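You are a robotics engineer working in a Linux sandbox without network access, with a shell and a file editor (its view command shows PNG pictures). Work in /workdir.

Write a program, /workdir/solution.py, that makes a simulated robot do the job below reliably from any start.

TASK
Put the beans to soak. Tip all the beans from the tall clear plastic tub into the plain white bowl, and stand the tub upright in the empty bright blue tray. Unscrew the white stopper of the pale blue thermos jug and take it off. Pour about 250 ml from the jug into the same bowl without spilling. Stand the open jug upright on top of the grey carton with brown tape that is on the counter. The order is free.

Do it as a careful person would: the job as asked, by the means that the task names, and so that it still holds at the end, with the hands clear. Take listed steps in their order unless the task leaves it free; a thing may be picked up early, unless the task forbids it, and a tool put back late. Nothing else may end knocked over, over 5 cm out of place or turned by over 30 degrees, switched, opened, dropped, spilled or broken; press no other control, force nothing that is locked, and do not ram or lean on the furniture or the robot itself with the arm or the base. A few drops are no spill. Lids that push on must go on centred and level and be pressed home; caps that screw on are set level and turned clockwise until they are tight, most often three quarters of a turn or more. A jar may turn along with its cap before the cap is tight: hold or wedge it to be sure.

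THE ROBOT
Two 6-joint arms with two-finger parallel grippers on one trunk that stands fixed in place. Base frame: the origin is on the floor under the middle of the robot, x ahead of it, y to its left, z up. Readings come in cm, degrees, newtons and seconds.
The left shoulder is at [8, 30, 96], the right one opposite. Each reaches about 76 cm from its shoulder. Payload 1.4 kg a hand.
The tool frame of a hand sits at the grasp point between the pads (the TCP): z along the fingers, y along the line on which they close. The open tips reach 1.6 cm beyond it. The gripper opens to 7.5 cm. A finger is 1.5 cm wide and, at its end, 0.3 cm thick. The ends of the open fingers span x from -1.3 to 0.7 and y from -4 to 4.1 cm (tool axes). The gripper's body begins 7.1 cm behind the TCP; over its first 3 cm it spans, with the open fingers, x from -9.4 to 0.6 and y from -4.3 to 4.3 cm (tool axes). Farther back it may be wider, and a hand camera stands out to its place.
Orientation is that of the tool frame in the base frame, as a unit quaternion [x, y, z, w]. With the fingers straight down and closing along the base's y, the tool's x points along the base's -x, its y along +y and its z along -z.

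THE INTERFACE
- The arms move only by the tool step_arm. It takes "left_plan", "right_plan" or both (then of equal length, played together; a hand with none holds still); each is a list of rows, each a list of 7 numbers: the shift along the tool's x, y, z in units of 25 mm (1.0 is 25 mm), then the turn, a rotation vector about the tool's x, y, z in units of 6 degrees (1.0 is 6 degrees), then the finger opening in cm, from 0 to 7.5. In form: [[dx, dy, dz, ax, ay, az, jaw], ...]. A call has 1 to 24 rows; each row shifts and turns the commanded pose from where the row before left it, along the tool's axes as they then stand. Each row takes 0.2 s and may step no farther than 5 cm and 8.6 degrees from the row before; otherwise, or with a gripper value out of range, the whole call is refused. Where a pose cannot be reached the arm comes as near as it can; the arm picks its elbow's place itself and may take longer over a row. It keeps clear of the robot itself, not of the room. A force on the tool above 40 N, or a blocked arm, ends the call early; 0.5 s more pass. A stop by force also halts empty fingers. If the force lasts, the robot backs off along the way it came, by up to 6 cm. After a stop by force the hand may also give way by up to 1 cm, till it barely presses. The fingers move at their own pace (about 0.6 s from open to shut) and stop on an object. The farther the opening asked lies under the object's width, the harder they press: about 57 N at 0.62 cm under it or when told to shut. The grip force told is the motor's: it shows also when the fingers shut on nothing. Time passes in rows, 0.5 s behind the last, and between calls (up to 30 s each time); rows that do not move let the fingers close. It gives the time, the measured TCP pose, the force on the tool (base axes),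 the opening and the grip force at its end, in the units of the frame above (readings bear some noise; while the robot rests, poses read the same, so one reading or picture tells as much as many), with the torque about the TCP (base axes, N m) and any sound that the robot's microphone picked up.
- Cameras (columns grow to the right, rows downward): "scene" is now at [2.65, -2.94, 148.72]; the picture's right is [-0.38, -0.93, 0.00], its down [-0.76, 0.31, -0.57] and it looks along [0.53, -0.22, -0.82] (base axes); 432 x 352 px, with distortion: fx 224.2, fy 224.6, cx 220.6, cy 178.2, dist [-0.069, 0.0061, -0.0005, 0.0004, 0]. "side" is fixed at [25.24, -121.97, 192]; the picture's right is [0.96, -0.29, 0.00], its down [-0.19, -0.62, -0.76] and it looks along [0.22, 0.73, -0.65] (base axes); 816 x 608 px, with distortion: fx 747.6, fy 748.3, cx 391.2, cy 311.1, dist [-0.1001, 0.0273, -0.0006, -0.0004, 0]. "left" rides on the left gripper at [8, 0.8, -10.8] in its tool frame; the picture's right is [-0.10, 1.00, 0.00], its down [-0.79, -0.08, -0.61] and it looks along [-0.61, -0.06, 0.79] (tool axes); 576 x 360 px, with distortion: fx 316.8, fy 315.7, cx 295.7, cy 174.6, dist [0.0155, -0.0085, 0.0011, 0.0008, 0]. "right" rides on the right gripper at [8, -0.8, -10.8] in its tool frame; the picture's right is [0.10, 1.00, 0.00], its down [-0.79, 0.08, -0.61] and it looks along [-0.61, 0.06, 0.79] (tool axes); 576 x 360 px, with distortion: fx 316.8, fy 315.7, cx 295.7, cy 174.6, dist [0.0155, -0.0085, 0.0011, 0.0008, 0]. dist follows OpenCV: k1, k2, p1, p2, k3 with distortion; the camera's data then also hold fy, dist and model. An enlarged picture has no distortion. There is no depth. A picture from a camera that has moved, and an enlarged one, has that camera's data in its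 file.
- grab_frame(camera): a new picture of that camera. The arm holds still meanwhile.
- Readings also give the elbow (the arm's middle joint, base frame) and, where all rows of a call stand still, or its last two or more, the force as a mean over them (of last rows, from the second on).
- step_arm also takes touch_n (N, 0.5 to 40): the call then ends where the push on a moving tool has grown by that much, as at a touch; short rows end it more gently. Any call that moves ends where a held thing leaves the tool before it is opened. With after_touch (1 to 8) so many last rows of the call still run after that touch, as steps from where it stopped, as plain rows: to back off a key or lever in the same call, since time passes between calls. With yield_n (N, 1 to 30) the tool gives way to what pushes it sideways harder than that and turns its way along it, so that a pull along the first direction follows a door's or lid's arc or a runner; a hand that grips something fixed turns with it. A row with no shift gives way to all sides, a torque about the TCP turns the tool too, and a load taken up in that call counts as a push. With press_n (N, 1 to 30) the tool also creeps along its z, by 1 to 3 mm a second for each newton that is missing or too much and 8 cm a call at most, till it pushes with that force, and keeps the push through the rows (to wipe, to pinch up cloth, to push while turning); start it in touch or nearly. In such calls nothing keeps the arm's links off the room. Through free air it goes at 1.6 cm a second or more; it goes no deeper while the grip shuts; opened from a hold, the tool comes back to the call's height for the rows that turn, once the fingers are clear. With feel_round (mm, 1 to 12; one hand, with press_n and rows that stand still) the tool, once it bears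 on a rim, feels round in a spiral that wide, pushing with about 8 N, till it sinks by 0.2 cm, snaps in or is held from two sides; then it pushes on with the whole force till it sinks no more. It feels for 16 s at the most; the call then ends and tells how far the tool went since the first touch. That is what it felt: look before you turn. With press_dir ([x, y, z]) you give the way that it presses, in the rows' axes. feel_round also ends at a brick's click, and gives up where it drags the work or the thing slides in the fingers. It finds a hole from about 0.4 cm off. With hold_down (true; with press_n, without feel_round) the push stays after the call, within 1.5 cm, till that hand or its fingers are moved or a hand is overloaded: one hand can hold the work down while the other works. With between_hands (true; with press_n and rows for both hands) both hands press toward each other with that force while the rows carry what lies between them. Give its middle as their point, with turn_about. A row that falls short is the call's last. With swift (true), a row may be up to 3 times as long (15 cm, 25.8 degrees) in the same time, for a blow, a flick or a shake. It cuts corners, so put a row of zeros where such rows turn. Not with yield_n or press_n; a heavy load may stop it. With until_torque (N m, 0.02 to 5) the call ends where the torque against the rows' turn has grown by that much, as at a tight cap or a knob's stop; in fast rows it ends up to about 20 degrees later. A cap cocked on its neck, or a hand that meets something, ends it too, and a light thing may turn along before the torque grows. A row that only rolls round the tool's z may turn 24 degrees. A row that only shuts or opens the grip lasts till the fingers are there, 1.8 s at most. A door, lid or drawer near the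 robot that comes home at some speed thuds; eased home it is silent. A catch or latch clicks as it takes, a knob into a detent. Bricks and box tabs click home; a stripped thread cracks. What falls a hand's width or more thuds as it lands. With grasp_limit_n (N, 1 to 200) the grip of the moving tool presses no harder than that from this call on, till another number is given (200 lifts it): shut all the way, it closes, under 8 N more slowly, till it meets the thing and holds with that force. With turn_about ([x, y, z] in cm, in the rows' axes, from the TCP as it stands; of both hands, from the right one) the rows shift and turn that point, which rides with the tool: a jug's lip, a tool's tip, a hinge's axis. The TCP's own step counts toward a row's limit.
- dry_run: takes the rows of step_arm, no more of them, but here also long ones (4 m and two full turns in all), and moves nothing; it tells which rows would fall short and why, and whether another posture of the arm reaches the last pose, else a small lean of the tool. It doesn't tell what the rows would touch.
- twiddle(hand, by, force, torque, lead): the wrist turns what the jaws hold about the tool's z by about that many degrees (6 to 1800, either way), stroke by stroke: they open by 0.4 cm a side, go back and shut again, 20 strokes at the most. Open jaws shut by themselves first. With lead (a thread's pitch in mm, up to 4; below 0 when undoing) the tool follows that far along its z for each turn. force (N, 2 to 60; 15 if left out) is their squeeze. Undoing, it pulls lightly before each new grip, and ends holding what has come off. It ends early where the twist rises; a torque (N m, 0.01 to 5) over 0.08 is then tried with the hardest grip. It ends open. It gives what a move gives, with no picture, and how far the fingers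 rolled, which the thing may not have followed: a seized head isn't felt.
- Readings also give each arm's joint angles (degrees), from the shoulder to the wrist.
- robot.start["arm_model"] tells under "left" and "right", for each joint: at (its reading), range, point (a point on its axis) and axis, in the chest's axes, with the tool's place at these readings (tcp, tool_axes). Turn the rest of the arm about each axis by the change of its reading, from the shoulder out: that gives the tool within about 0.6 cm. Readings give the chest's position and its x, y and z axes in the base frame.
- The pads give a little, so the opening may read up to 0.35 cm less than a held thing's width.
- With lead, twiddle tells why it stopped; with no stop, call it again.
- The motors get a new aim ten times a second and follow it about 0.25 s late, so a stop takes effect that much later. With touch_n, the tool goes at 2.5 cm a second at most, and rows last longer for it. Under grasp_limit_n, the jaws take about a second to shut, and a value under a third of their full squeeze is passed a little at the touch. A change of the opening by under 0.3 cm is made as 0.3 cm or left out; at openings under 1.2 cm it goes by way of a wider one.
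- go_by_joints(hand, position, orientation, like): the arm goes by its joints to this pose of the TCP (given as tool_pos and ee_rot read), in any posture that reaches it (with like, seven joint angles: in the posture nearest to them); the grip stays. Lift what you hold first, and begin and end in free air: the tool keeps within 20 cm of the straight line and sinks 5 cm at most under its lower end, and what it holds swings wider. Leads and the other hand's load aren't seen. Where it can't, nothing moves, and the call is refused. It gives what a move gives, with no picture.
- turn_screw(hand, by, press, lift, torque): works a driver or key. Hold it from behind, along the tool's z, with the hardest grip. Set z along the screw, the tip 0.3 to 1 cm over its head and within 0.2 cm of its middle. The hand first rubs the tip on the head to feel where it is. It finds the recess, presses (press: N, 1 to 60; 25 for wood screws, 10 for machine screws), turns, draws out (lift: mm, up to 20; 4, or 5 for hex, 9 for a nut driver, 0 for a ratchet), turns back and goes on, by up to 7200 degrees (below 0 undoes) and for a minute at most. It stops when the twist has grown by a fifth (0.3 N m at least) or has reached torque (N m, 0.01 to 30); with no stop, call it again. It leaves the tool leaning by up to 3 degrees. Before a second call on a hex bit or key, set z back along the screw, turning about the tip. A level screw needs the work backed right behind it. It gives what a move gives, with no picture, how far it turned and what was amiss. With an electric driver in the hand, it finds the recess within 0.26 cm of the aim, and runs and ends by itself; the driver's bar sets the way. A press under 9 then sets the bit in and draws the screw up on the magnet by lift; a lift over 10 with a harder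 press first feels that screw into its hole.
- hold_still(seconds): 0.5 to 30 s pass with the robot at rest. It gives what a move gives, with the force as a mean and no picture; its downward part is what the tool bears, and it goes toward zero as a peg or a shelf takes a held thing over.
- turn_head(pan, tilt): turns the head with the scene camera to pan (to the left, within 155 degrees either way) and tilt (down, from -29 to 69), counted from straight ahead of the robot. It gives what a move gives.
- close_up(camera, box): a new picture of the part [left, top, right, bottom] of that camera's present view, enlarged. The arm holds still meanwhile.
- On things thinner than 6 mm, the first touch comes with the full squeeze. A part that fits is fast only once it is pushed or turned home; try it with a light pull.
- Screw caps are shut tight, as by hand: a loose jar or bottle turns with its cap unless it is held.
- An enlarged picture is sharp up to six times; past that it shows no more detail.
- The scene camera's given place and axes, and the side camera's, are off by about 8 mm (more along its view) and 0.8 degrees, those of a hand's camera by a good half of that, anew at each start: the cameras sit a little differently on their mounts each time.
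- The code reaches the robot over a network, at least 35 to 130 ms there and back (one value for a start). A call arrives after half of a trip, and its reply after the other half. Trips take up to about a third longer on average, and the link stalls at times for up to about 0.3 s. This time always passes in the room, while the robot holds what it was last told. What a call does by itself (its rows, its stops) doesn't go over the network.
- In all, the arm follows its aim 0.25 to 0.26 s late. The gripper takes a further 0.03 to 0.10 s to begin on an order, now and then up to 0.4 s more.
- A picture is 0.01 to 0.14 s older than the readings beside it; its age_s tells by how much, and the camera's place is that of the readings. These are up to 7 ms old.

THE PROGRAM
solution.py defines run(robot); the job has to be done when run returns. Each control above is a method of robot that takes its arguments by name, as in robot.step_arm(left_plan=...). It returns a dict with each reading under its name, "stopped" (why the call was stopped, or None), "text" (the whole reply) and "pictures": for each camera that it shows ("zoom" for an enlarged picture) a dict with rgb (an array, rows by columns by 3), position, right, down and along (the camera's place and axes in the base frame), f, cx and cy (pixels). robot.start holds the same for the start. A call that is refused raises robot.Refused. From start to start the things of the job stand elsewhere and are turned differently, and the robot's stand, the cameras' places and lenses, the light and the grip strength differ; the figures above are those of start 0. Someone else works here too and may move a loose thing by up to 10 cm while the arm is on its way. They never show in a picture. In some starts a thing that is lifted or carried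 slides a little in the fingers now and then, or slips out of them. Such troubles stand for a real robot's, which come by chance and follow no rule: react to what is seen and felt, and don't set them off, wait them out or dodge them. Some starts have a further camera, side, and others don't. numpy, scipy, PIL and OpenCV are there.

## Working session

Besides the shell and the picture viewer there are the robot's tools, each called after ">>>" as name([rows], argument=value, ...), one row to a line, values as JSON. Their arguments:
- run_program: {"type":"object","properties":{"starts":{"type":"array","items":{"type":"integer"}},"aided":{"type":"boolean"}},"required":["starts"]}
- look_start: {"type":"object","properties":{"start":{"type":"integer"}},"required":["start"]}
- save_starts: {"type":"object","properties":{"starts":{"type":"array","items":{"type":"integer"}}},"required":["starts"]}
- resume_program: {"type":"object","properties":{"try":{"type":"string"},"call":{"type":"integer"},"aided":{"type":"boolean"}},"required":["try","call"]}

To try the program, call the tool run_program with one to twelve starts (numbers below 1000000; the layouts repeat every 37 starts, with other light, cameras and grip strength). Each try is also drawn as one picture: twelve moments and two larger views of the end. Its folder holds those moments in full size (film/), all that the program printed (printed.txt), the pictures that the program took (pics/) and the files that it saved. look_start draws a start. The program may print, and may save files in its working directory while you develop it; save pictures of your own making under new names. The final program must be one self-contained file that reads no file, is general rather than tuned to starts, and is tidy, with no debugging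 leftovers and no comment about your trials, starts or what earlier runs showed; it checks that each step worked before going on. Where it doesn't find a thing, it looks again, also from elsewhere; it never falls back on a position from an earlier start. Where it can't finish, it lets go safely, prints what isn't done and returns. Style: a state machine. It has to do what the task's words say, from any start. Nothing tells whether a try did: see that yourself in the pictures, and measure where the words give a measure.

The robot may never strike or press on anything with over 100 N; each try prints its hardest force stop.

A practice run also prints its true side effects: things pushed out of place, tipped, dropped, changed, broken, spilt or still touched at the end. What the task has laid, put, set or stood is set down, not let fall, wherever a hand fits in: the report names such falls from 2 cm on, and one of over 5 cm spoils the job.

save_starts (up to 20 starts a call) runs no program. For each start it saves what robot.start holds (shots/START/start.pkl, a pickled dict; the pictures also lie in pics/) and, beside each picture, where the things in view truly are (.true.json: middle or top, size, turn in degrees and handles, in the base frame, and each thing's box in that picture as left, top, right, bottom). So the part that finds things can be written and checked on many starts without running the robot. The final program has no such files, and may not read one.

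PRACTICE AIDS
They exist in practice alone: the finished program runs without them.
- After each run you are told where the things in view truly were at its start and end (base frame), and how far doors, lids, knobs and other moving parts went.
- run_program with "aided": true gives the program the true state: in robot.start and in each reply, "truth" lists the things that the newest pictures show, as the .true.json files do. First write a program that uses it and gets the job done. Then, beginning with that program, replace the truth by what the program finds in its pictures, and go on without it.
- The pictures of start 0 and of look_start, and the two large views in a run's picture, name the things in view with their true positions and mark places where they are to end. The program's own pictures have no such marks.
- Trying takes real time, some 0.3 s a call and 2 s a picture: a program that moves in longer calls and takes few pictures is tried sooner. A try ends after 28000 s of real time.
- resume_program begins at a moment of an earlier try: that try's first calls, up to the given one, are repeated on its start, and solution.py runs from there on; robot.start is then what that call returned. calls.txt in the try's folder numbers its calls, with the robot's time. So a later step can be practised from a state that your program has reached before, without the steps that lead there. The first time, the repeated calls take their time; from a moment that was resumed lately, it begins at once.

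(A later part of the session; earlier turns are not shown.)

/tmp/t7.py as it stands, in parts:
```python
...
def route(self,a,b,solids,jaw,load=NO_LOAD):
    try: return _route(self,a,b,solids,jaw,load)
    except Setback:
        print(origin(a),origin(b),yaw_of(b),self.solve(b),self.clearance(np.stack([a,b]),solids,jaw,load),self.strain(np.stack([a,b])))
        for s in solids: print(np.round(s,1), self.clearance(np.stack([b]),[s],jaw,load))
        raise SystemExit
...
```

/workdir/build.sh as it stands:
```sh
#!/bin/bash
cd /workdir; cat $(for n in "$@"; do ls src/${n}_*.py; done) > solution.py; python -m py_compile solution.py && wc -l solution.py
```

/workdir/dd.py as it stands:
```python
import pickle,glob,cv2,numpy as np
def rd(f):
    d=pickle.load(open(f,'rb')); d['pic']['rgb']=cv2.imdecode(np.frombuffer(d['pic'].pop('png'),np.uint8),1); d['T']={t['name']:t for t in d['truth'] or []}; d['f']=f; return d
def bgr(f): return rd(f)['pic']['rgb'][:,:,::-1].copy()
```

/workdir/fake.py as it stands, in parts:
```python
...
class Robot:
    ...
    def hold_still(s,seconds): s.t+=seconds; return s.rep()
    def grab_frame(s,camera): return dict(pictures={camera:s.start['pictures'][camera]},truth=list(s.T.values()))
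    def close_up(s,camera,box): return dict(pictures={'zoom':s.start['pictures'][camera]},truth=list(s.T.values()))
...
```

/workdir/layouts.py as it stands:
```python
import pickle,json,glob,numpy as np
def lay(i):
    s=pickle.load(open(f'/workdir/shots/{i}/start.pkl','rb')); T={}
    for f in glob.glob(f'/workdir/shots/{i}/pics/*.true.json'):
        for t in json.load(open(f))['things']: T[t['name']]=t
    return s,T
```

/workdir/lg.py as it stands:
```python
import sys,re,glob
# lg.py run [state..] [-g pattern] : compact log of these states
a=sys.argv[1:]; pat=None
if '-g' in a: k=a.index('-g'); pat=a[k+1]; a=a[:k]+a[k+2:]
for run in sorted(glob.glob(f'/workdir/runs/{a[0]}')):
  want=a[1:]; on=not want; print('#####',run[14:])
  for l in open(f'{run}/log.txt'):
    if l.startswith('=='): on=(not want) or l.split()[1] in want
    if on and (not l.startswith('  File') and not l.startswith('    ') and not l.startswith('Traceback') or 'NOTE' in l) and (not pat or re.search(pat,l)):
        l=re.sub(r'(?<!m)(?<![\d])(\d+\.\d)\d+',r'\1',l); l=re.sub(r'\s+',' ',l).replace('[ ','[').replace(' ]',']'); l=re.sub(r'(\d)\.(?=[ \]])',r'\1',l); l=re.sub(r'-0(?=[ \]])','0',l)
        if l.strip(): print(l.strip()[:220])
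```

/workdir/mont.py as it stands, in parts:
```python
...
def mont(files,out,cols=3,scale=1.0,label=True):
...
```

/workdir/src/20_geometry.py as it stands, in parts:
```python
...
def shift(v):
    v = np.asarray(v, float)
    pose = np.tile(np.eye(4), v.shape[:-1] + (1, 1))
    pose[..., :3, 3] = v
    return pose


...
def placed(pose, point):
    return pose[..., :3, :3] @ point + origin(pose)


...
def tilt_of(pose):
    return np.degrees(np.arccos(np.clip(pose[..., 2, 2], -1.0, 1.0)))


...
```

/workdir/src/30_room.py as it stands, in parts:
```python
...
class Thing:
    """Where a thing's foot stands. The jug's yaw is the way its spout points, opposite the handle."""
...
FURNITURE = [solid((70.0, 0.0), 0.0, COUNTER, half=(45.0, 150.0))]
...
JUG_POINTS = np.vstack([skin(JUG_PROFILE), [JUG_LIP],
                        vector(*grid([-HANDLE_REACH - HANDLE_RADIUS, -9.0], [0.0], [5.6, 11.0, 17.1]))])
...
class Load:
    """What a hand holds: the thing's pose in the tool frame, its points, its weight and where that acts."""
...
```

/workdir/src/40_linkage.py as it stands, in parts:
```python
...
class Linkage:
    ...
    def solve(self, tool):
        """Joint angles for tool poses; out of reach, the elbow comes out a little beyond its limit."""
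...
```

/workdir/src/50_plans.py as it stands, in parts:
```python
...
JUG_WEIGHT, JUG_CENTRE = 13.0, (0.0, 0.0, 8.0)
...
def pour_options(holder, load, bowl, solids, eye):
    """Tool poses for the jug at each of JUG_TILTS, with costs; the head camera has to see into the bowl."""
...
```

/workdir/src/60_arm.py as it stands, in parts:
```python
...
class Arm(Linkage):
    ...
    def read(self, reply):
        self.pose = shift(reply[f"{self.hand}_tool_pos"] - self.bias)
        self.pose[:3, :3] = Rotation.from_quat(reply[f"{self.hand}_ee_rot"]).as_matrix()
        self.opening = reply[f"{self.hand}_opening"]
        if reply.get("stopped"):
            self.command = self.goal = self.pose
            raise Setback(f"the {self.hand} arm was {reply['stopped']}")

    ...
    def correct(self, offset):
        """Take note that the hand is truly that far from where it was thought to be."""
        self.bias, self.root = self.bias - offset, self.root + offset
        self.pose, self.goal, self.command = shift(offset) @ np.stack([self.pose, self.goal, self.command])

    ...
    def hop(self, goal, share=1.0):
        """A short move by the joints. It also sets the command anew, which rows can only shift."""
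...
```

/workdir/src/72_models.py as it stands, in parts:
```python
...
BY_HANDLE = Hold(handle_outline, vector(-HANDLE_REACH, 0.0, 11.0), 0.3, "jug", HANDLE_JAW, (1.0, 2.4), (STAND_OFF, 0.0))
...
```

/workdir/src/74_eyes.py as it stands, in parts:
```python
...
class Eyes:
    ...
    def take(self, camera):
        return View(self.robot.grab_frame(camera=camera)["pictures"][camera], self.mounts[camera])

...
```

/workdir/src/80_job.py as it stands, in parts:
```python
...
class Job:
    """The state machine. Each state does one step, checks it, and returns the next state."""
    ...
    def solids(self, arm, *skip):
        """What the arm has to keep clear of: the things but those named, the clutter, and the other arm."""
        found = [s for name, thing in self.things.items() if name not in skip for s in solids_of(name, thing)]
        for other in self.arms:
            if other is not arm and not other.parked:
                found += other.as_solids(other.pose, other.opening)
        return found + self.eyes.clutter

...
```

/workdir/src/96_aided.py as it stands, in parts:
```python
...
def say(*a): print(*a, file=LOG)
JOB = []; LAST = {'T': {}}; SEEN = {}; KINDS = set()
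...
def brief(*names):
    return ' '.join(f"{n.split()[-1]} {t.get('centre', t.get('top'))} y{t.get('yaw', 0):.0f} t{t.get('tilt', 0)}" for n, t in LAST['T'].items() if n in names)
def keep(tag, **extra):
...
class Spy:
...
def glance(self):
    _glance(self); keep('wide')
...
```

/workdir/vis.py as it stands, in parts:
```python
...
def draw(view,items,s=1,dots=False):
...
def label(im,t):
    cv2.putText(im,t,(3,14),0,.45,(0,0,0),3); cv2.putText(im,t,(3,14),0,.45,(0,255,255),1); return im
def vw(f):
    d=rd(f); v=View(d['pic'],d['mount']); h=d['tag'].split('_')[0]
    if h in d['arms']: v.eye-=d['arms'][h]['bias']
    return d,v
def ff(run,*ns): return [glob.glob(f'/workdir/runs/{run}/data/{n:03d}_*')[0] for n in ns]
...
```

```bash
cd /workdir; python lg.py '020_start0' lift_jug pour_water place_jug | cut -c1-200 | head -120
```

```text
##### 020_start0
== lift_jug 352 t363 real 1749
#115 inspect bowl m0.45 [48.3 -34 84.6] y148 t1.2 guess [0.4 -0.4 -0.4] t0.0 true [48.4 -33.1 85] y-16 t0
#117 inspect bowl m0.43 [49.5 -34.8 83.4] y145 t2.9 guess [1.6 -1.2 -1.6] t0.0 true [48.4 -33.1 85] y-16 t0
#118 inspect bowl m0.42 [36.9 -28.8 84.5] y143 t0.7 guess [1 0.3 -0.5] t0.0 true [48.4 -33.1 85] y-16 t0
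#119 inspect bowl m0.26 [44.9 -30.5 81.7] y150 t1.5 guess [1.5 -4.4 -3.3] t0.0 true [48.4 -33.1 85] y-16 t0
#120 inspect carton m0.66 [66.6 7.7 84.5] y79 t0.9 guess [0.4 0.1 -0.5] t0.0 true [67.1 8 85] y-101 t0
#122 inspect carton m0.66 [66.7 7.8 84.4] y79 t0.8 guess [0.6 0.2 -0.6] t0.0 true [67.1 8 85] y-101 t0
#123 inspect carton m0.40 [68 12.5 84.1] y79 t0.3 guess [0.3 -4.1 -0.9] t0.0 true [67.1 8 85] y-101 t0
#124 inspect carton m0.40 [65.2 2.2 84.8] y79 t1.1 guess [0.5 3.5 -0.2] t0.0 true [67.1 8 85] y-101 t0
[367 370] r lift at [48.4 -4.5 95.7] err [-0.4 -0.3 -2.3] [-2 3 -1] W 10.0 op 1.4
[369 372] r weigh at [48.8 -4.3 97.6] err [0 -0.1 -0.5] [-1 1 -1] W 14.2 op 1.4
#125 inspect jug m0.75 [38.5 1.4 87.5] y143 t2.3 guess [-0.5 0.2 0] t1.4 true [39.1 2.2 87.1] y142 t2
== pour_water 370 t372 real 1786
#126 inspect bowl m0.40 [47.9 -33.7 85] y147 t0.8 guess [0 -0.1 0] t0.0 true [48.4 -33.1 85] y-16 t0
#128 inspect bowl m0.33 [53.1 -34.8 87.2] y145 t1.9 guess [5.2 -1.2 2.2] t0.0 true [48.4 -33.1 85] y-16 t0
#129 inspect bowl m0.35 [38.2 -30 81.4] y143 t0.8 guess [-0.6 2.1 -3.6] t0.0 true [48.4 -33.1 85] y-16 t0
#130 inspect bowl m0.27 [36.2 -40.5 82.6] y130 t0.9 guess [-1.1 5.1 -2.4] t0.0 true [48.4 -33.1 85] y-16 t0
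[395 392] r travel at [52.9 -55.3 113.7] err [-0.2 0 1.9] [-1 -1 0] W 14.2 op 1.4
[397 393] r settle at [53.1 -55.2 112.1] err [0 0 0.2] [0 0 0] W 14.2 op 1.4
#131 inspect jug m0.70 [52.1 -57.9 96.6] y100 t56.5 guess [-0.3 0.8 -0.8] t60.2 true [51.4 -46.8 93.2] y97 t58
#132 inspect bowl m0.96 [48 -33.8 84.8] y149 t0.8 guess [0.1 -0.2 -0.2] t0.0 true [48.4 -33.1 85] y-16 t0
#134 inspect bowl m0.96 [48 -33.8 84.8] y145 t0.9 guess [0.1 -0.2 -0.2] t0.0 true [48.4 -33.1 85] y-16 t0
#135 inspect bowl m0.59 [50.6 -35.8 81.9] y149 t3.2 guess [-4.8 0.8 -3.1] t0.0 true [48.4 -33.1 85] y-16 t0
#136 inspect bowl m0.24 [44.4 -38.1 82.8] y139 t1.2 guess [-2 4.5 -2.2] t0.0 true [48.4 -33.1 85] y-16 t0
#137 water_in 5 m0.91 tilt 56.3/56.5 jug [51.9, -49.7, 105.3] y-83 t58
[405 396] r hop at [53.4 -54.4 109.4] err [0.4 -0.1 -1.2] [1 1 0] W 14.2 op 1.4
#138 water_in 5 m0.92 tilt 67.0/65.9 jug [51.4, -49.8, 102.5] y-81 t67
[407 397] r hop at [53.2 -53.7 110.4] err [0.4 -0.5 -1.3] [0 1 0] W 14.2 op 1.4
#139 water_in 5 m0.91 tilt 74.0/73.5 jug [51.3, -50.2, 102.9] y-81 t74
[409 398] r hop at [53 -52.4 111.8] err [0.4 -0.3 -0.8] [0 1 0] W 14.2 op 1.4
#140 water_in 5 m0.90 tilt 79.6/79.3 jug [51.1, -49.7, 103.9] y-81 t80
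[411 399] r hop at [52.9 -51.6 112] err [0.5 -0.2 -1.1] [0 1 0] W 14.2 op 1.4
#141 water_in 5 m0.89 tilt 83.2/82.7 jug [51.1, -49.3, 104.0] y-77 t83
[413 400] r hop at [52.8 -51.1 112.6] err [0.5 -0.3 -0.8] [0 0 0] W 14.2 op 1.4
#142 water_in 5 m0.89 tilt 85.5/85.4 jug [51.2, -49.3, 104.4] y-84 t86
[415 402] r hop at [52.8 -50.7 112.7] err [0.5 -0.2 -0.8] [0 0 0] W 14.2 op 1.4
#143 water_in 5 m0.89 tilt 87.0/86.8 jug [51.1, -49.0, 104.6] y-81 t87
[417 403] r hop at [52.7 -50.4 112.9] err [0.5 -0.3 -0.8] [0 0 0] W 14.2 op 1.4
#144 water_in 5 m0.88 tilt 88.3/88.2 jug [51.0, -48.9, 104.7] y-81 t89
[419 404] r hop at [52.7 -50 113] err [0.5 -0.2 -0.8] [0 1 0] W 14.2 op 1.4
#145 water_in 5 m0.86 tilt 89.6/89.6 jug [51.1, -48.7, 104.7] y62 t90
[421 405] r hop at [52.7 -49.9 113.1] err [0.6 -0.4 -0.8] [0 0 0] W 14.2 op 1.4
#146 water_in 5 m0.86 tilt 90.9/91.0 jug [51.1, -48.8, 104.8] y97 t92
[423 406] r hop at [52.5 -49.4 113.6] err [0.5 -0.3 -0.4] [-1 0 0] W 14.2 op 1.4
#147 water_in 28 m0.87 tilt 92.2/92.8 jug [51.0, -48.6, 105.3] y104 t93
[425 407] r hop at [52.4 -49.1 113.9] err [0.4 -0.2 -0.2] [-1 0 0] W 14.2 op 1.4
#148 water_in 70 m0.86 tilt 93.2/94.3 jug [51.1, -48.3, 105.6] y108 t95
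[427 408] r hop at [52.4 -48.9 114.6] err [0.4 -0.3 0.4] [-1 -1 0] W 14.2 op 1.4
#149 water_in 113 m0.88 tilt 94.2/95.8 jug [51.1, -48.4, 106.2] y112 t96
[429 409] r hop at [52.3 -48.7 114.8] err [0.4 -0.2 0.6] [-2 -2 0] W 14.2 op 1.4
#150 water_in 154 m0.89 tilt 94.6/96.7 jug [51.2, -48.3, 106.4] y114 t97
[431 410] r hop at [52.1 -48.5 115.5] err [0.2 -0.1 1.3] [-3 -2 0] W 14.2 op 1.4
#151 water_in 201 m0.90 tilt 95.0/98.1 jug [51.1, -48.4, 107.1] y115 t99
[433 412] r hop at [52.1 -48.4 115.6] err [0.2 -0.1 1.4] [-3 -3 0] W 14.2 op 1.4
#152 water_in 236 m0.90 tilt 95.4/98.6 jug [51.1, -48.4, 107.4] y116 t99
[435 413] r hop at [52.1 -48.3 116.2] err [0.2 -0.1 1.9] [-3 -4 0] W 14.2 op 1.4
#153 water_in 280 m0.90 tilt 95.8/99.6 jug [51.3, -48.3, 107.8] y119 t100
[437 414] r hop at [51.8 -49.5 116.6] err [-0.4 0.6 2.9] [-5 -5 0] W 14.2 op 1.4
[438 415] r hop at [52.3 -51.2 115.4] err [-0.2 0.6 2.6] [-4 -5 0] W 14.2 op 1.4
[439 416] r hop at [52.7 -52.7 113.8] err [-0.1 0.5 2.1] [-3 -4 0] W 14.2 op 1.4
[440 416] r hop at [52.9 -53.8 112.7] err [-0.1 0.6 2] [-3 -3 0] W 14.2 op 1.4
[441 417] r hop at [53.1 -54.8 111.6] err [0 0.5 1.8] [-2 -3 0] W 14.2 op 1.4
#154 water_in 296 m0.92 tilt 60.0/62.8 jug [51.6, -49.7, 105.1] y-89 t63
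== place_jug 443 t421 real 2406
[461 438] r travel at [63.9 -2.8 110.8] err [-0.2 0.5 0.7] [2 -2 0] W 11.3 op 1.4
[463 439] r weigh at [64 -2.8 110] err [-0.1 0.5 -0.1] [1 -1 0] W 10.1 op 1.4
#155 inspect carton m0.50 [66.6 7.6 84.8] y79 t0.6 guess [0.4 0 -0.2] t0.0 true [67.1 8 85] y-101 t0
#157 inspect carton m0.27 [59.1 6.7 88.3] y51 t0.6 guess [-2.6 -0.9 3.3] t0.0 true [67.1 8 85] y-101 t0
#158 inspect carton m0.22 [54 -6 82.9] y43 t0.9 guess [1.4 -1.7 -2.1] t0.0 true [67.1 8 85] y-101 t0
#159 inspect carton m0.21 [69.3 -4.3 85.7] y29 t1.0 guess [0.2 1.5 0.7] t0.0 true [67.1 8 85] y-101 t0
[469 442] r settle at [64 -3.2 109.9] err [-0.1 0.2 -0.2] [0 0 0] W 10.1 op 1.4
#160 inspect jug m0.59 [65.7 8.6 97.7] y74 t8.4 guess [-0.3 0.7 -2.1] t0.3 true [65.9 8.3 98.7] y68 t10
[472 444] r glide at [64.7 -3.1 105.5] err [0.6 0.2 -2.1] [-1 2 0] W 10.1 op 1.4
[473 445] r settle at [64.2 -3.3 107.1] err [0.1 0 -0.5] [0 1 0] W 10.1 op 1.4
#161 inspect jug m0.61 [65.6 7.1 97.1] y73 t1.3 guess [-0.5 -0.5 0.2] t0.7 true [65.2 7.1 97.8] y65 t3
[475 446] r glide at [63.7 -3.8 108.3] err [-0.4 -0.5 0.7] [0 0 0] W 10.1 op 1.4
[489 458] r land at [63.8 -3.6 103.1] err [0 0 0] [0 0 0] W 0.0 op 1.4
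[490 459] r relax at [63.8 -3.6 103.1] err [0 0 0] [0 0 0] W 0.0 op 1.4
[491 460] r set_jaw at [63.8 -3.6 103.1] err [0 0 0] [0 0 0] W 0.0 op 5.0
[492 462] r glide at [61.7 -2.6 102.4] err [0.2 0.1 -0.7] [0 1 0] W 0.0 op 5.0
[493 464] r glide at [55.8 -0.2 102.3] err [0.4 0.1 -0.8] [0 0 0] W 0.0 op 5.0
[495 470] r travel at [15.2 -62.2 111.8] err [0.2 -0.2 -0.2] [0 0 0] W 0.0 op 5.0
[496 471] r hop at [14.9 -62.1 111.9] err [-0.1 -0.1 -0.1] [0 0 0] W 0.0 op 5.0
```

```bash
cd /workdir; python lg.py '020_start14' lift_jug pour_water | cut -c1-200 | head -60; grep -n "NOTE" runs/020_start14/log.txt | head -20; cat runs/020_start14/printed.txt | head -30
```

```text
##### 020_start14
== lift_jug 364 t374 real 1407
#115 inspect bowl m0.97 [43.8 -7.8 84.7] y170 t1.3 guess [0.4 -0.1 -0.3] t0.0 true [42.8 -7.5 85] y-153 t0
#117 inspect bowl m0.97 [43.9 -7.8 84.6] y170 t1.3 guess [0.4 -0.1 -0.4] t0.0 true [42.8 -7.5 85] y-153 t0
#118 inspect bowl m0.20 [39.5 -10.3 86.9] y155 t2.0 guess [3.5 3.4 1.9] t0.0 true [42.8 -7.5 85] y-153 t0
#119 inspect bowl m0.20 [43.9 -3 86.4] y178 t1.7 guess [-2.6 -2.8 1.4] t0.0 true [42.8 -7.5 85] y-153 t0
#120 inspect carton m0.59 [72.5 37.9 84.8] y56 t1.0 guess [0.3 0.2 -0.2] t0.0 true [70.9 38.1 85] y57 t0
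#122 inspect carton m0.60 [72.5 37.9 84.7] y56 t0.8 guess [0.3 0.2 -0.3] t0.0 true [70.9 38.1 85] y57 t0
#123 inspect carton m0.49 [75.6 39.9 82.9] y55 t3.3 guess [-1.1 -5.3 -2.1] t0.0 true [70.9 38.1 85] y57 t0
#124 inspect carton m0.47 [68.2 34.7 88.5] y55 t2.9 guess [0.6 4.5 3.5] t0.0 true [70.9 38.1 85] y57 t0
[379 381] l lift at [51.7 27.5 95.6] err [-0.6 0.1 -2.3] [1 3 0] W 10.0 op 1.4
[381 383] l weigh at [52.2 27.5 97.5] err [0 0.1 -0.4] [0 1 1] W 14.4 op 1.4
#125 inspect jug m0.79 [46.2 18 87.6] y-115 t2.4 guess [0.4 0.1 -0.1] t1.1 true [44.7 18 87.3] y-117 t1
== pour_water 382 t383 real 1477
#126 inspect bowl m0.97 [43.8 -7.8 84.7] y169 t1.2 guess [0.3 -0.1 -0.3] t0.0 true [42.8 -7.5 85] y-153 t0
#128 inspect bowl m0.97 [43.9 -7.9 84.6] y173 t1.4 guess [0.4 -0.2 -0.4] t0.0 true [42.8 -7.5 85] y-153 t0
#129 inspect bowl m0.22 [39 -9.9 88.6] y158 t1.5 guess [3 3.7 3.6] t0.0 true [42.8 -7.5 85] y-153 t0
#130 inspect bowl m0.21 [43.7 -4.4 86.9] y179 t1.3 guess [-2.8 -4.2 1.9] t0.0 true [42.8 -7.5 85] y-153 t0
[400 397] l travel at [64.3 -0.9 116.8] err [-0.8 0.5 0.7] [-1 3 0] W 14.4 op 1.5
[402 398] l settle at [65 -1.4 115.7] err [-0.2 0 -0.4] [0 2 0] W 14.4 op 1.5
#131 inspect jug m0.33 [68.5 0.3 100] y-162 t56.2 guess [1.6 -0.8 -0.9] t58.6 true [65.2 -6.6 95.3] y-71 t68
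#132 inspect jug m0.31 [72.6 1.9 96.5] y-162 t55.5 guess [5.8 0.8 -4.4] t58.6 true [65.1 -6.7 95.3] y-72 t68
#133 inspect bowl m0.97 [43.8 -7.8 84.7] y170 t1.1 guess [0.3 -0.1 -0.3] t0.0 true [42.8 -7.5 85] y-153 t0
#135 inspect bowl m0.97 [43.8 -7.8 84.7] y169 t1.1 guess [0.4 -0.1 -0.3] t0.0 true [42.8 -7.5 85] y-153 t0
#136 inspect bowl m0.20 [50 -2.9 86.4] y176 t2.1 guess [-2.5 0.3 1.4] t0.0 true [42.8 -7.5 85] y-153 t0
#137 inspect bowl m0.21 [35.6 -13.1 86.4] y156 t0.5 guess [-0.4 0.6 1.4] t0.0 true [42.8 -7.5 85] y-153 t0
#138 water_in 6 m0.91 tilt 60.0/58.6 jug [64.2, -3.8, 107.4] y108 t68
[411 402] l hop at [65.1 -2 113] err [0.8 -0.3 -2.5] [1 2 0] W 14.4 op 1.5
#139 water_in 6 m0.91 tilt 67.0/65.2 jug [64.6, -3.9, 104.5] y116 t73
[413 403] l hop at [64 -2.3 113.9] err [0.9 -0.2 -1.5] [1 1 0] W 14.4 op 1.5
#140 water_in 6 m0.91 tilt 74.0/73.5 jug [62.8, -3.9, 104.5] y101 t76
[415 404] l hop at [63 -2.8 113.8] err [0.9 -0.3 -1.1] [1 0 0] W 14.4 op 1.5
#141 water_in 6 m0.91 tilt 79.6/80.3 jug [62.6, -4.0, 104.3] y120 t82
[417 405] l hop at [62.2 -3.2 113.4] err [0.8 -0.4 -1] [1 0 0] W 14.4 op 1.5
#142 water_in 6 m0.90 tilt 83.2/83.8 jug [61.9, -4.2, 103.9] y125 t84
[419 406] l hop at [61.6 -3.3 113.2] err [0.8 -0.3 -0.9] [1 -1 0] W 14.4 op 1.5
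#143 water_in 6 m0.90 tilt 85.5/86.6 jug [61.6, -4.2, 103.7] y132 t86
[421 408] l hop at [61.3 -3.4 113.4] err [0.9 -0.4 -0.8] [1 -1 0] W 14.4 op 1.5
#144 water_in 6 m0.90 tilt 87.0/88.2 jug [61.3, -4.2, 103.8] y135 t87
[423 409] l hop at [61 -3.5 113.3] err [0.8 -0.3 -0.8] [1 -1 0] W 14.4 op 1.5
#145 water_in 6 m0.90 tilt 88.3/89.7 jug [61.1, -4.2, 103.7] y139 t89
[425 410] l hop at [60.6 -3.7 113.5] err [0.8 -0.4 -0.6] [1 -1 0] W 14.4 op 1.5
#146 water_in 6 m0.90 tilt 89.6/91.3 jug [60.9, -4.2, 103.9] y142 t90
[427 411] l hop at [60.2 -3.8 113.9] err [0.7 -0.3 -0.3] [1 -2 0] W 14.4 op 1.5
#147 water_in 6 m0.91 tilt 90.9/92.9 jug [60.6, -4.3, 104.2] y145 t91
[429 412] l hop at [59.8 -3.9 114.5] err [0.7 -0.3 0.2] [1 -3 0] W 14.4 op 1.5
#148 water_in 6 m0.89 tilt 92.2/94.8 jug [60.4, -4.4, 104.9] y148 t93
[431 413] l hop at [59.5 -4 115.1] err [0.7 -0.3 0.7] [0 -3 0] W 14.4 op 1.5
#149 water_in 6 m0.89 tilt 93.5/96.8 jug [60.2, -4.4, 105.6] y152 t94
[433 414] l hop at [59.1 -4 115.9] err [0.6 -0.2 1.4] [0 -5 0] W 14.4 op 1.5
#150 water_in 6 m0.89 tilt 94.8/99.0 jug [60.1, -4.4, 106.4] y155 t96
[435 415] l hop at [58.6 -4.2 116.6] err [0.5 -0.3 2] [-1 -6 0] W 14.4 op 1.5
#151 water_in 6 m0.89 tilt 96.1/101.2 jug [59.9, -4.5, 107.2] y158 t97
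[437 416] l hop at [58.1 -4.2 117.6] err [0.4 -0.1 2.8] [-1 -7 0] W 14.4 op 1.5
#152 water_in 0 m0.88 tilt 97.4/103.6 jug [59.7, -4.5, 108.3] y161 t99
[439 418] l hop at [57.7 -4.4 118.3] err [0.3 -0.2 3.4] [-1 -8 0] W 14.4 op 1.5
#153 water_in 0 m0.88 tilt 98.7/105.8 jug [59.6, -4.7, 109.1] y163 t101
[441 419] l hop at [57.2 -4.4 119.5] err [0.2 0 4.5] [-2 -10 0] W 14.4 op 1.5
#154 water_in 0 m0.89 tilt 100.0/108.4 jug [59.5, -4.7, 110.5] y164 t102
[443 420] l hop at [56.5 -4.4 120.7] err [-0.1 0.1 5.4] [-3 -11 0] W 14.4 op 1.5
2:     NOTE 1 step_arm left joints allow a turn about the tool's z of: [120.0, -120.0]
4:     NOTE 3 step_arm right joints allow a turn about the tool's z of: [120.0, -120.0]
pour_water: only 6 ml are in the bowl
pour_water: only 5 ml are in the bowl
pour_water: only 5 ml are in the bowl
pour_water: only 5 ml are in the bowl
pour_water: only 5 ml are in the bowl
pour_water: only 5 ml are in the bowl
pour_water: only 5 ml are in the bowl
review: the tub is not to be seen
review: the tub is not to be seen
review: the tub is not to be seen
review: the tub is not to be seen
review: the tub is not to be seen
review: the tub is not to be seen
review: the tub is not to be seen
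review: the tub is not to be seen
Not done: the bowl does not hold the water
Not done: the jug does not stand on the carton
Not done: the tub does not stand in the trayTraceback (most recent call last):
  File "/workdir/lg.py", line 11, in <module>
    if l.strip(): print(l.strip()[:220])
                  ~~~~~^^^^^^^^^^^^^^^^^
BrokenPipeError: [Errno 32] Broken pipe
```

```bash
cd /workdir; ls runs/020_start14/data | grep -n "handle\|zoom_jug" | head -40 | tr '\n' ' '; cat mont.py; cat > /tmp/a.py <<'E'
exec(open('/workdir/vis.py').read())
ims=[]
fs=sorted(glob.glob('/workdir/runs/020_start14/data/*handle*'))
d,v=vw(fs[-1]); ims.append(label(draw(v,[(d['seen'],handle_outline,(0,255,0))]),fs[-1][-22:]))
for f in ff('020_start14',125,131,169,207,245):
    d,v=vw(f); ims.append(label(draw(v,[(d['guess'],held_jug_outline,(0,0,255))]),f[-22:]+str(v.size)))
print([i.shape for i in ims])
ims=[cv2.resize(i,(int(i.shape[1]*400/i.shape[0]),400)) for i in ims]
W=max(sum(i.shape[1] for i in ims[:3]),sum(i.shape[1] for i in ims[3:]))
rows=[np.hstack(ims[:3]),np.hstack(ims[3:])]
cv2.imwrite('/tmp/m.png',np.vstack([np.pad(r,((0,0),(0,W-r.shape[1]),(0,0))) for r in rows]))
E
python /tmp/a.py
```

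```text
2:002_zoom_jug.pkl 3:003_zoom_jug.pkl 4:004_zoom_jug.pkl 23:023_zoom_jug.pkl 25:025_zoom_jug.pkl 26:026_zoom_jug.pkl 46:046_zoom_jug.pkl 47:047_zoom_jug.pkl 48:048_zoom_jug.pkl 54:054_zoom_jug.pkl 56:056_zoom_jug.pkl 76:076_zoom_jug.pkl 77:077_zoom_jug.pkl 78:078_zoom_jug.pkl 84:084_zoom_jug.pkl 86:086_zoom_jug.pkl 87:087_zoom_jug.pkl 88:088_zoom_jug.pkl 89:089_left_handle.pkl 90:090_left_handle.pkl 91:091_left_handle.pkl 92:092_zoom_jug.pkl 94:094_zoom_jug.pkl 95:095_zoom_jug.pkl 125:125_zoom_jug.pkl 131:131_zoom_jug.pkl 132:132_zoom_jug.pkl 169:169_zoom_jug.pkl 170:170_zoom_jug.pkl 207:207_zoom_jug.pkl 208:208_zoom_jug.pkl 245:245_zoom_jug.pkl 246:246_zoom_jug.pkl 283:283_zoom_jug.pkl 284:284_zoom_jug.pkl 321:321_zoom_jug.pkl 322:322_zoom_jug.pkl 359:359_zoom_jug.pkl 360:360_zoom_jug.pkl 408:408_zoom_jug.pkl import sys,cv2,numpy as np
def mont(files,out,cols=3,scale=1.0,label=True):
    ims=[]
    for f in files:
        im=cv2.imread(f) if isinstance(f,str) else f
        if scale!=1: im=cv2.resize(im,None,fx=scale,fy=scale,interpolation=cv2.INTER_CUBIC if scale>1 else cv2.INTER_AREA)
        if label and isinstance(f,str): cv2.putText(im,f[-28:],(3,12),0,0.4,(0,255,255),1)
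        ims.append(im)
    h=max(i.shape[0] for i in ims); w=max(i.shape[1] for i in ims)
    rows=(len(ims)+cols-1)//cols
    M=np.zeros((rows*h,cols*w,3),np.uint8)
    for k,i in enumerate(ims): M[k//cols*h:k//cols*h+i.shape[0],k%cols*w:k%cols*w+i.shape[1]]=i
    cv2.imwrite(out,M)
if __name__=='__main__':
    mont(sys.argv[4:],sys.argv[1],int(sys.argv[2]),float(sys.argv[3]))
[(360, 576, 3), (349, 432, 3), (349, 432, 3), (349, 432, 3), (349, 432, 3), (349, 432, 3)]
```

View /tmp/m.png

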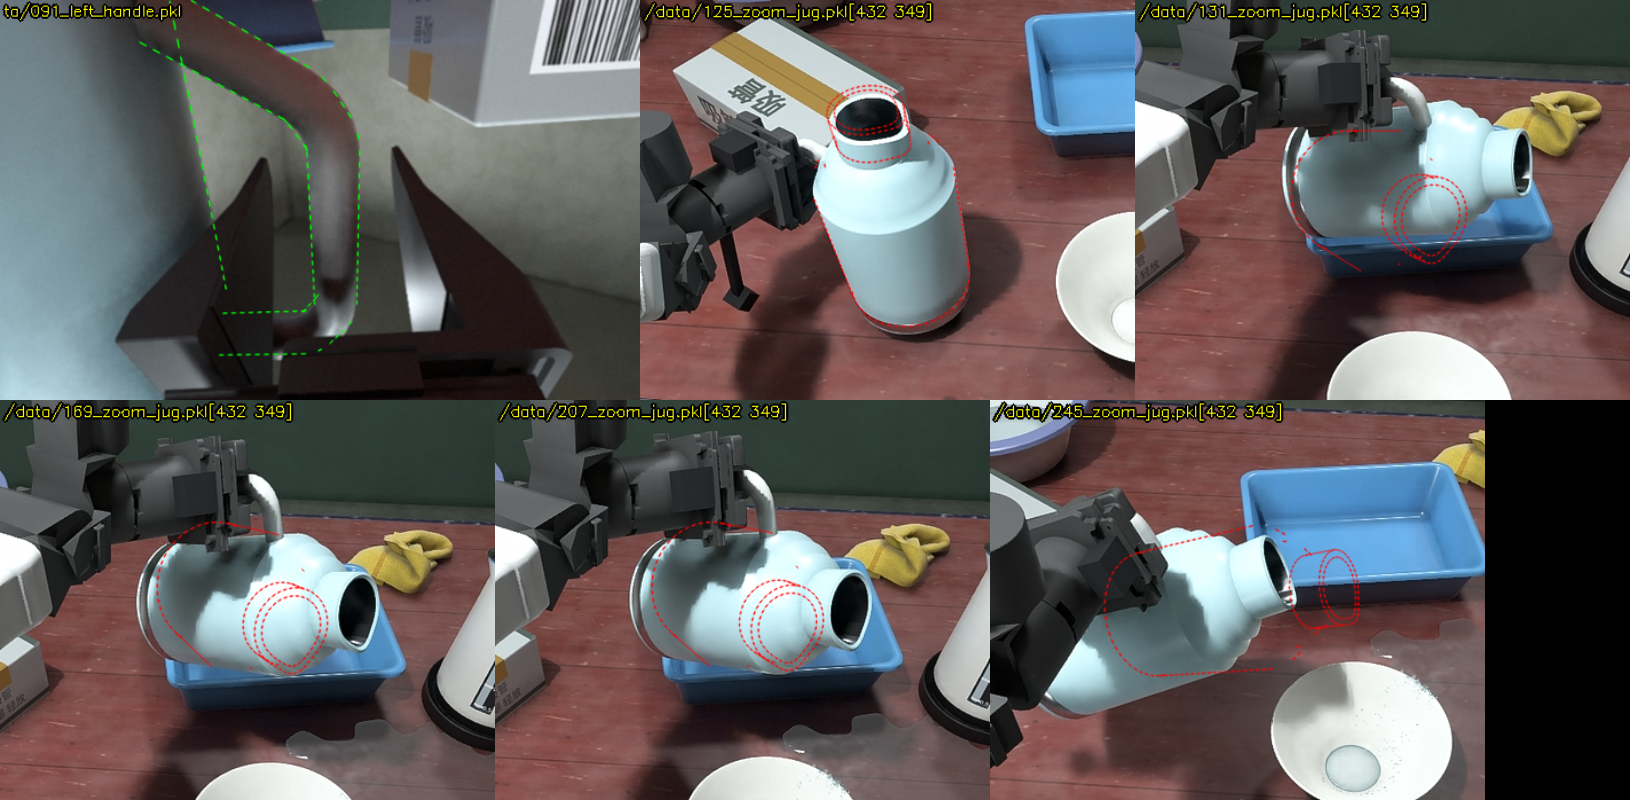

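```bash
cd /workdir; ls runs/020_start14 | head; sed -n '378,404p' runs/020_start14/calls.txt | cut -c1-260; cat src/97_exp.py | head -40
```

```text
calls.txt
data
film
film.png
log.txt
pics
printed.txt
solution.py
378 380.5 s go_by_joints
379 381.3 s go_by_joints
380 382.2 s go_by_joints
381 383.0 s go_by_joints
382 383.1 s close_up
383 383.6 s close_up
384 383.9 s grab_frame
385 384.0 s close_up
386 384.3 s close_up
387 384.6 s close_up
388 385.8 s go_by_joints
389 386.7 s go_by_joints
390 387.5 s go_by_joints
391 388.4 s go_by_joints
392 389.3 s go_by_joints
393 390.1 s go_by_joints
394 391.0 s go_by_joints
395 391.9 s go_by_joints
396 392.8 s go_by_joints
397 393.7 s go_by_joints
398 394.6 s go_by_joints
399 395.5 s go_by_joints
400 396.6 s go_by_joints
401 397.4 s go_by_joints
402 398.2 s go_by_joints
403 398.4 s close_up
404 398.8 s close_up
def run(robot):
    A = Arm(robot, 'right'); A.jaw = 0.0
    r = robot.grab_frame(camera='side'); jug = things_from(tr(r))['jug']
    base = A.pose; A.load = jug_load(jug.pose, base, 0.0); S = dict(n=0, q=None)
    def rep(r, tag, goal):
        A.read(r); ref = A.pose
        say(f"[{r['t']:.1f}] {tag} q{np.round(A.solve(ref)).astype(int)} e {np.round(origin(ref) - origin(goal), 1)} lag {np.round(A.solve(A.command) - A.solve(ref), 1)} F{r['right_wrist_force'][2]}", r['stopped'] or '')
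        if r['stopped']:
            g = robot.go_by_joints(hand='right', position=origin(A.pose).tolist(), orientation=Rotation.from_matrix(A.pose[:3, :3]).as_quat().tolist()); A.command = A.pose; A.read(g)
        return r['stopped']
    def step(goals, W, tag='', **opt):
        goals = np.asarray(goals); q = A.solve(goals); q = q + scaled(W * np.ones(len(goals)), A.sag(q, A.load)); rows = []
        for target in A.place(q)[0]:
            for pose in blend(A.command, target, fractions(steps_between(A.command, target, 4.8, 8.4))):
                s = inverse(A.command) @ pose; rows.append([float(v) for v in (*origin(s) / 2.5, *rotvec(s) / 6.0, 0.0)]); A.command = pose
        return rep(robot.step_arm(right_plan=rows, **opt), tag, goals[-1])
    def go(goal, W, tag):
        q = A.solve(goal); q = q + W * A.sag(q, A.load); A.command = T = A.place(q)[0]
        try: r = robot.go_by_joints(hand='right', position=origin(T).tolist(), orientation=Rotation.from_matrix(T[:3, :3]).as_quat().tolist())
        except robot.Refused as e: say(tag, 'refused', e); return True
        if S['n'] == 0: say(r['text'][-300:]); S['n'] = 1
        return rep(r, tag, goal)
    def at(x, y, yaw, z): return A.load.tool_at(shift((x, y, COUNTER + z)) @ spin(Z, yaw))
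    x, y, yaw = jug.at[0], jug.at[1], jug.yaw
    step(blend(base, at(x, y, yaw, 3), fractions(10)), 13.5 * fractions(10), 'lift')
    for yy in (1, 3, 5, 8, 11, 15):
        if go(at(x, yy, yaw, 3), 13.5, f'go {yy}'): break
    say(brief(robot.grab_frame(camera='side'), 'thermos jug'))
    rep(robot.hold_still(seconds=1), 'hold_still', A.pose)
    go(at(x, 15, yaw, 3.3), 13.5, 'tiny')
    go(at(x, 15, yaw, 3.3), 13.5, 'same')
    go(at(x, 15, yaw, 13), 13.5, 'up10')
    go(at(x, 15, yaw, 3), 13.5, 'down10')
    say(brief(robot.grab_frame(camera='side'), 'thermos jug'))
    step(blend(at(x, 15, yaw, 3), at(x, 15, yaw, 0), fractions(12)), 13.5 * np.minimum(1, 1.5 * (1 - fractions(12))), 'land')
    say(brief(robot.grab_frame(camera='side'), 'thermos jug'))
```

```bash
cd /workdir; cp src/97_exp.py old/97_exp_b.py; python - <<'E'
exec(open('/workdir/vis.py').read())
d=rd(ff('020_start14',130)[0])
a=d['arms']['left']
st=dict(bias=a['bias'].tolist(),load=a['load'].tolist(),weight=a['weight'],things={n:(t[0].tolist(),t[1]) for n,t in d['things'].items()},clutter=np.array(d['clutter']).tolist(),mount=d['mount'].tolist(),eye=list(d['pic']['position']))
open('/workdir/src/97_exp.py','w').write('ST='+repr(st)+'''
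def run(robot):
    spy = Spy(robot)
    robot.start['pictures'] = robot.grab_frame(camera='scene')['pictures']
    r = robot.hold_still(seconds=0.5)
    for k in r:
        if k != 'pictures': robot.start[k] = r[k]
    job = Job(spy); JOB.append(job)
    arm = job.holder = job.arms[0]; job.turner = job.arms[1]
    arm.correct(-np.array(ST['bias'])); arm.jaw = 0.0; arm.hold = BY_HANDLE
    arm.goal = arm.pose @ np.eye(4); arm.goal[2, 3] += 0.4
    arm.load = Load('jug', np.array(ST['load']), JUG_POINTS, ST['weight'], JUG_CENTRE)
    job.things = {n: Thing(np.array(t[0]), t[1]) for n, t in ST['things'].items()}
    job.eyes.clutter = ST['clutter']; job.eyes.mounts['scene'] = np.array(ST['mount']); job.eyes.glance()
    paths, costs = pour_options(arm, arm.load, job.things['bowl'], job.solids(arm), job.eyes.wide.eye)
    goal = shift(2.0 * Z) @ paths[np.argmin(costs)][0]
    path = arm.route(arm.goal, goal, job.solids(arm) + FURNITURE, 0.0, arm.load)[::-2][::-1]
    for p in path:
        arm.hop(p)
        job.eyes.take('left'); keep('left_hop')
        job.eyes.close_up(placed(arm.held, 13 * Z), 24.0); keep('zoom_hop', guess=arm.held)
        say('   q', np.round(arm.solve(arm.pose)), 'believed', placed(arm.held, np.array([-3., 0, 12.1])), 'tilt %.0f' % tilt_of(arm.held), brief('thermos jug'))
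''')
E
./build.sh 10 20 30 40 50 60 70 72 74 80 95 96 97
```

```text
1835 solution.py
```

>>> resume_program(try="020_start14", call=387, aided=true)

```text
start 14: the program ran to its end; ended at 401 s after 42 calls; force stops 0; side effects: thermos tipped; thermos is still touched; picture: runs/021_start14/film.png
truly, at the start (base frame, cm): bean tub middle [37.0, -28.8, 90.5], turned 117.0 degrees; noodle bowl middle [42.8, -7.5, 89.2], turned -153.0 degrees; blue tray top [79.4, -7.9, 85.3], turned -171.0 degrees; thermos jug middle [44.3, 18.2, 97.1], turned -135.0 degrees; spare straw carton middle [70.9, 38.1, 89.5], turned 57.0 degrees; kettle switch middle [61.6, -40.2, 88.8], turned to 0.0 degrees (shut 0.0, open 14.0); tool drawer middle [50.6, -33.8, 70.4], slid to 0.0 (shut 0.0, open 33.0); kettle base middle [72.6, -38.3, 86.1], turned -110.0 degrees; kettle middle [71.5, -41.3, 96.4], turned -110.0 degrees; thermos stopper middle [46.4, 20.3, 109.3], turned -135.0 degrees; stock drawer middle [50.6, 22.7, 70.4], slid to 0.0 (shut 0.0, open 33.0); kettle lid middle [72.5, -38.7, 106.5], turned to -0.0 degrees (shut 0.0, open 82.0); blue tray middle [79.4, -7.9, 88.7], turned -171.0 degrees
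truly, at the end (base frame, cm): bean tub middle [37.0, -28.8, 90.5], turned 117.0 degrees; noodle bowl middle [42.8, -7.5, 89.2], turned -153.0 degrees; blue tray top [79.4, -7.9, 85.3], turned -171.0 degrees; thermos jug middle [63.0, -3.2, 108.9], turned 107.0 degrees; spare straw carton middle [70.9, 38.1, 89.5], turned 57.0 degrees; blue tray middle [79.4, -7.9, 88.7], turned -171.0 degrees; thermos stopper middle [39.5, -50.7, 87.3], turned -163.0 degrees; kettle lid middle [72.5, -38.7, 106.5], turned to -0.0 degrees (shut 0.0, open 82.0)
truly, parts that move: kettle switch turns from 0 (shut) to 14 (open) degrees: 0 at the start, 0 to 0 on the way, 0 at the end; tool drawer slides from 0 (shut) to 330 (open) mm: 0 at the start, 0 to 0 on the way, 0 at the end; stock drawer slides from 0 (shut) to 330 (open) mm: 0 at the start, 0 to 0 on the way, 0 at the end; kettle lid turns from 0 (shut) to 82 (open) degrees: -0 at the start, -0 to -0 on the way, -0 at the end
```

```bash
cd /workdir; python lg.py '021_start14' | cut -c1-200
```

```text
##### 021_start14
[2 387] l hop at [52.2 27.2 103.3] err [0.2 -0.3 1.4] [-2 -2 0] W 14.4 op 3.6
q [-8 0 129 -26 54 -10] believed [47.1 20.3 105.2] tilt 4 jug [50.4, 19.5, 101.2] y96 t25
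[5 388] l hop at [51.1 27.1 103.6] err [-0.8 -0.5 -1.8] [-4 6 0] W 14.4 op 1.5
q [-8 -2 124 -13 55 -9] believed [46.5 20.2 106.3] tilt 4 jug [52.1, 22.3, 99.6] y120 t44
[8 389] l hop at [52.2 24.9 106.1] err [-1 -0.3 -0.5] [-4 4 1] W 14.4 op 1.5
q [-4 -2 121 -13 55 -13] believed [46.8 18.3 107.9] tilt 3 jug [51.9, 22.0, 100.2] y121 t57
[11 390] l hop at [53.3 22.3 107.3] err [-1 -0.4 -0.5] [-5 5 1] W 14.4 op 1.5
q [-1 0 116 -11 55 -19] believed [47.3 16 108.2] tilt 8 jug [53.1, 19.7, 101.3] y123 t57
[14 392] l hop at [54.2 19.8 108.4] err [-1.1 -0.3 -0.6] [-4 5 1] W 14.4 op 1.5
q [3 2 112 -9 55 -25] believed [47.7 14.1 108.3] tilt 15 jug [54.1, 17.6, 102.1] y128 t58
[17 393] l hop at [55.1 17.2 109.4] err [-1.1 -0.2 -0.8] [-4 6 1] W 14.4 op 1.5
q [6 4 108 -8 55 -31] believed [48.1 12.1 108.4] tilt 21 jug [55.1, 15.4, 102.9] y132 t60
[20 394] l hop at [55.8 14.4 110.8] err [-1.1 -0.2 -0.6] [-4 6 1] W 14.4 op 1.5
q [9 7 104 -6 54 -38] believed [48.6 10 108.8] tilt 27 jug [55.9, 12.9, 104.1] y137 t62
[23 395] l hop at [56.3 11.5 112] err [-1.2 -0.1 -0.6] [-3 6 1] W 14.4 op 1.5
q [13 9 99 -4 54 -45] believed [48.9 7.9 109] tilt 34 jug [56.2, 10.0, 105.0] y135 t64
[26 396] l hop at [56.9 8.8 113.2] err [-1 0.2 -0.5] [-3 6 1] W 14.4 op 1.5
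q [16 12 94 -2 54 -52] believed [49.6 6.1 109.4] tilt 41 jug [56.9, 7.2, 106.2] y134 t64
[29 397] l hop at [57.2 5.9 114.6] err [-0.9 0.3 -0.4] [-2 5 1] W 14.4 op 1.5
q [19 14 89 1 53 -59] believed [50.2 4 109.8] tilt 48 jug [56.6, 3.5, 107.2] y119 t63
[32 398] l hop at [57.3 2.7 116.1] err [-0.8 0.3 -0.1] [-1 4 1] W 14.4 op 1.5
q [22 17 83 4 53 -67] believed [50.7 1.8 110.4] tilt 56 jug [56.6, 0.5, 108.4] y121 t68
[35 400] l hop at [60.7 1 116.4] err [-0.9 0.5 0.3] [-1 3 1] W 14.4 op 1.5
q [22 27 69 7 53 -67] believed [54.2 0.1 110.7] tilt 56 jug [59.4, -1.2, 108.5] y107 t67
[38 401] l hop at [64.2 -0.9 116.9] err [-0.9 0.5 0.8] [-1 3 1] W 14.4 op 1.5
q [23 38 51 14 54 -67] believed [57.8 -1.7 111.1] tilt 57 jug [63.0, -3.1, 108.9] y107 t67
```

```bash
cd /workdir; cat > /tmp/a.py <<'E'
exec(open('/workdir/vis.py').read())
ims=[]
fs=sorted(glob.glob('/workdir/runs/021_start14/data/*_hop*'))
for f in [fs[0],fs[2],fs[4],fs[1],fs[3],fs[5],fs[-2],fs[13],fs[-1]]:
    d,v=vw(f); ims.append(label(draw(v,[]),f[-22:]))
mont(ims,'/tmp/m.png',3)
E
python /tmp/a.py; for s in 0 1 2 3 4 5 7 8 11 14 29; do echo -n "$s: "; python lg.py "020_start$s" lift_jug pour_water place_jug -g 'op |inspect jug' | grep -o "op [0-9.]*\|inspect jug m[0-9.]* \|t[0-9.]* guess\| t[0-9.]* true\| t[0-9]*$" | uniq | head -24| tr '\n' ' ' | sed 's/inspect jug/\n    /g'; echo; done
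```

```text
0: op 1.4 
     m0.75  t2.3 guess  t1.4 true  t2 op 1.4 
     m0.70  t56.5 guess  t60.2 true  t58 op  op 1.4 op  op 1.4 op  op 1.4 op  op 1.4 op  op 1.4 op  op 1.4 op  op 1.4 
1: op 1.4 
     m0.76  t0.9 guess  t1.6 true  t2 op 1.4 
     m0.46  t58.4 guess  t59.7 true  t59 op  op 1.4 op  op 1.4 op  op 1.4 op  op 1.4 op  op 1.4 op  op 1.4 op  op 1.4 
2: op 1.4 
     m0.83  t2.2 guess  t1.2 true  t2 op 1.4 
     m0.58  t56.7 guess  t59.9 true  t59 op  op 1.4 op  op 1.4 op  op 1.4 op  op 1.4 op  op 1.4 op  op 1.4 op  op 1.4 
3: op 1.4 
     m0.80  t2.6 guess  t1.2 true  t2 op 1.4 
     m0.62  t56.2 guess  t59.9 true  t58 op  op 1.4 op  op 1.4 op  op 1.4 op  op 1.4 op  op 1.4 op  op 1.4 op  op 1.4 
4: op 1.4 
     m0.79  t1.7 guess  t1.0 true  t1 op 1.4 
     m0.60  t56.2 guess  t59.9 true  t58 op  op 1.4 op  op 1.4 op  op 1.4 op  op 1.4 op  op 1.4 op  op 1.4 op  op 1.4 
5: op 1.4 
     m0.72  t3.2 guess  t2.4 true  t4 op 1.4 
     m0.69  t59.1 guess  t60.6 true  t60 op  op 1.4 op  op 1.4 op  op 1.4 op  op 1.4 op  op 1.4 op  op 1.4 op  op 1.4 
7: op 1.5 
     m0.71  t3.6 guess  t1.0 true  t3 
8: op 1.6 
     m0.74  t3.2 guess  t0.5 true  t1 op 1.6 
     m0.69  t55.8 guess  t60.4 true  t56 op  op 1.6 op  op 1.6 op  op 1.6 op  op 1.6 op  op 1.6 op  op 1.6 op  op 1.6 
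11: op 1.4 
     m0.70  t1.8 guess  t1.3 true  t3 op 1.4 
     m0.64  t56.4 guess  t60.1 true  t58 op  op 1.4 op  op 1.4 op  op 1.4 op  op 1.4 op  op 1.4 op  op 1.4 op  op 1.4 
14: op 1.4 
     m0.79  t2.4 guess  t1.1 true  t1 op 1.5 
     m0.33  t56.2 guess  t58.6 true  t68 
     m0.31  t55.5 guess  t58.6 true  t68 op  op 1.5 op  op 1.5 op  op 1.5 op  op 1.5 op  op 1.5 
29: op 1.6 
     m0.79  t6.6 guess  t1.2 true  t6 op 1.6 
     m0.58  t58.8 guess  t60.3 true  t58 op  op 1.6 op  op 1.6 op  op 1.6 op  op 1.6 op  op 1.6 op  op 1.6 op  op 1.6 
```

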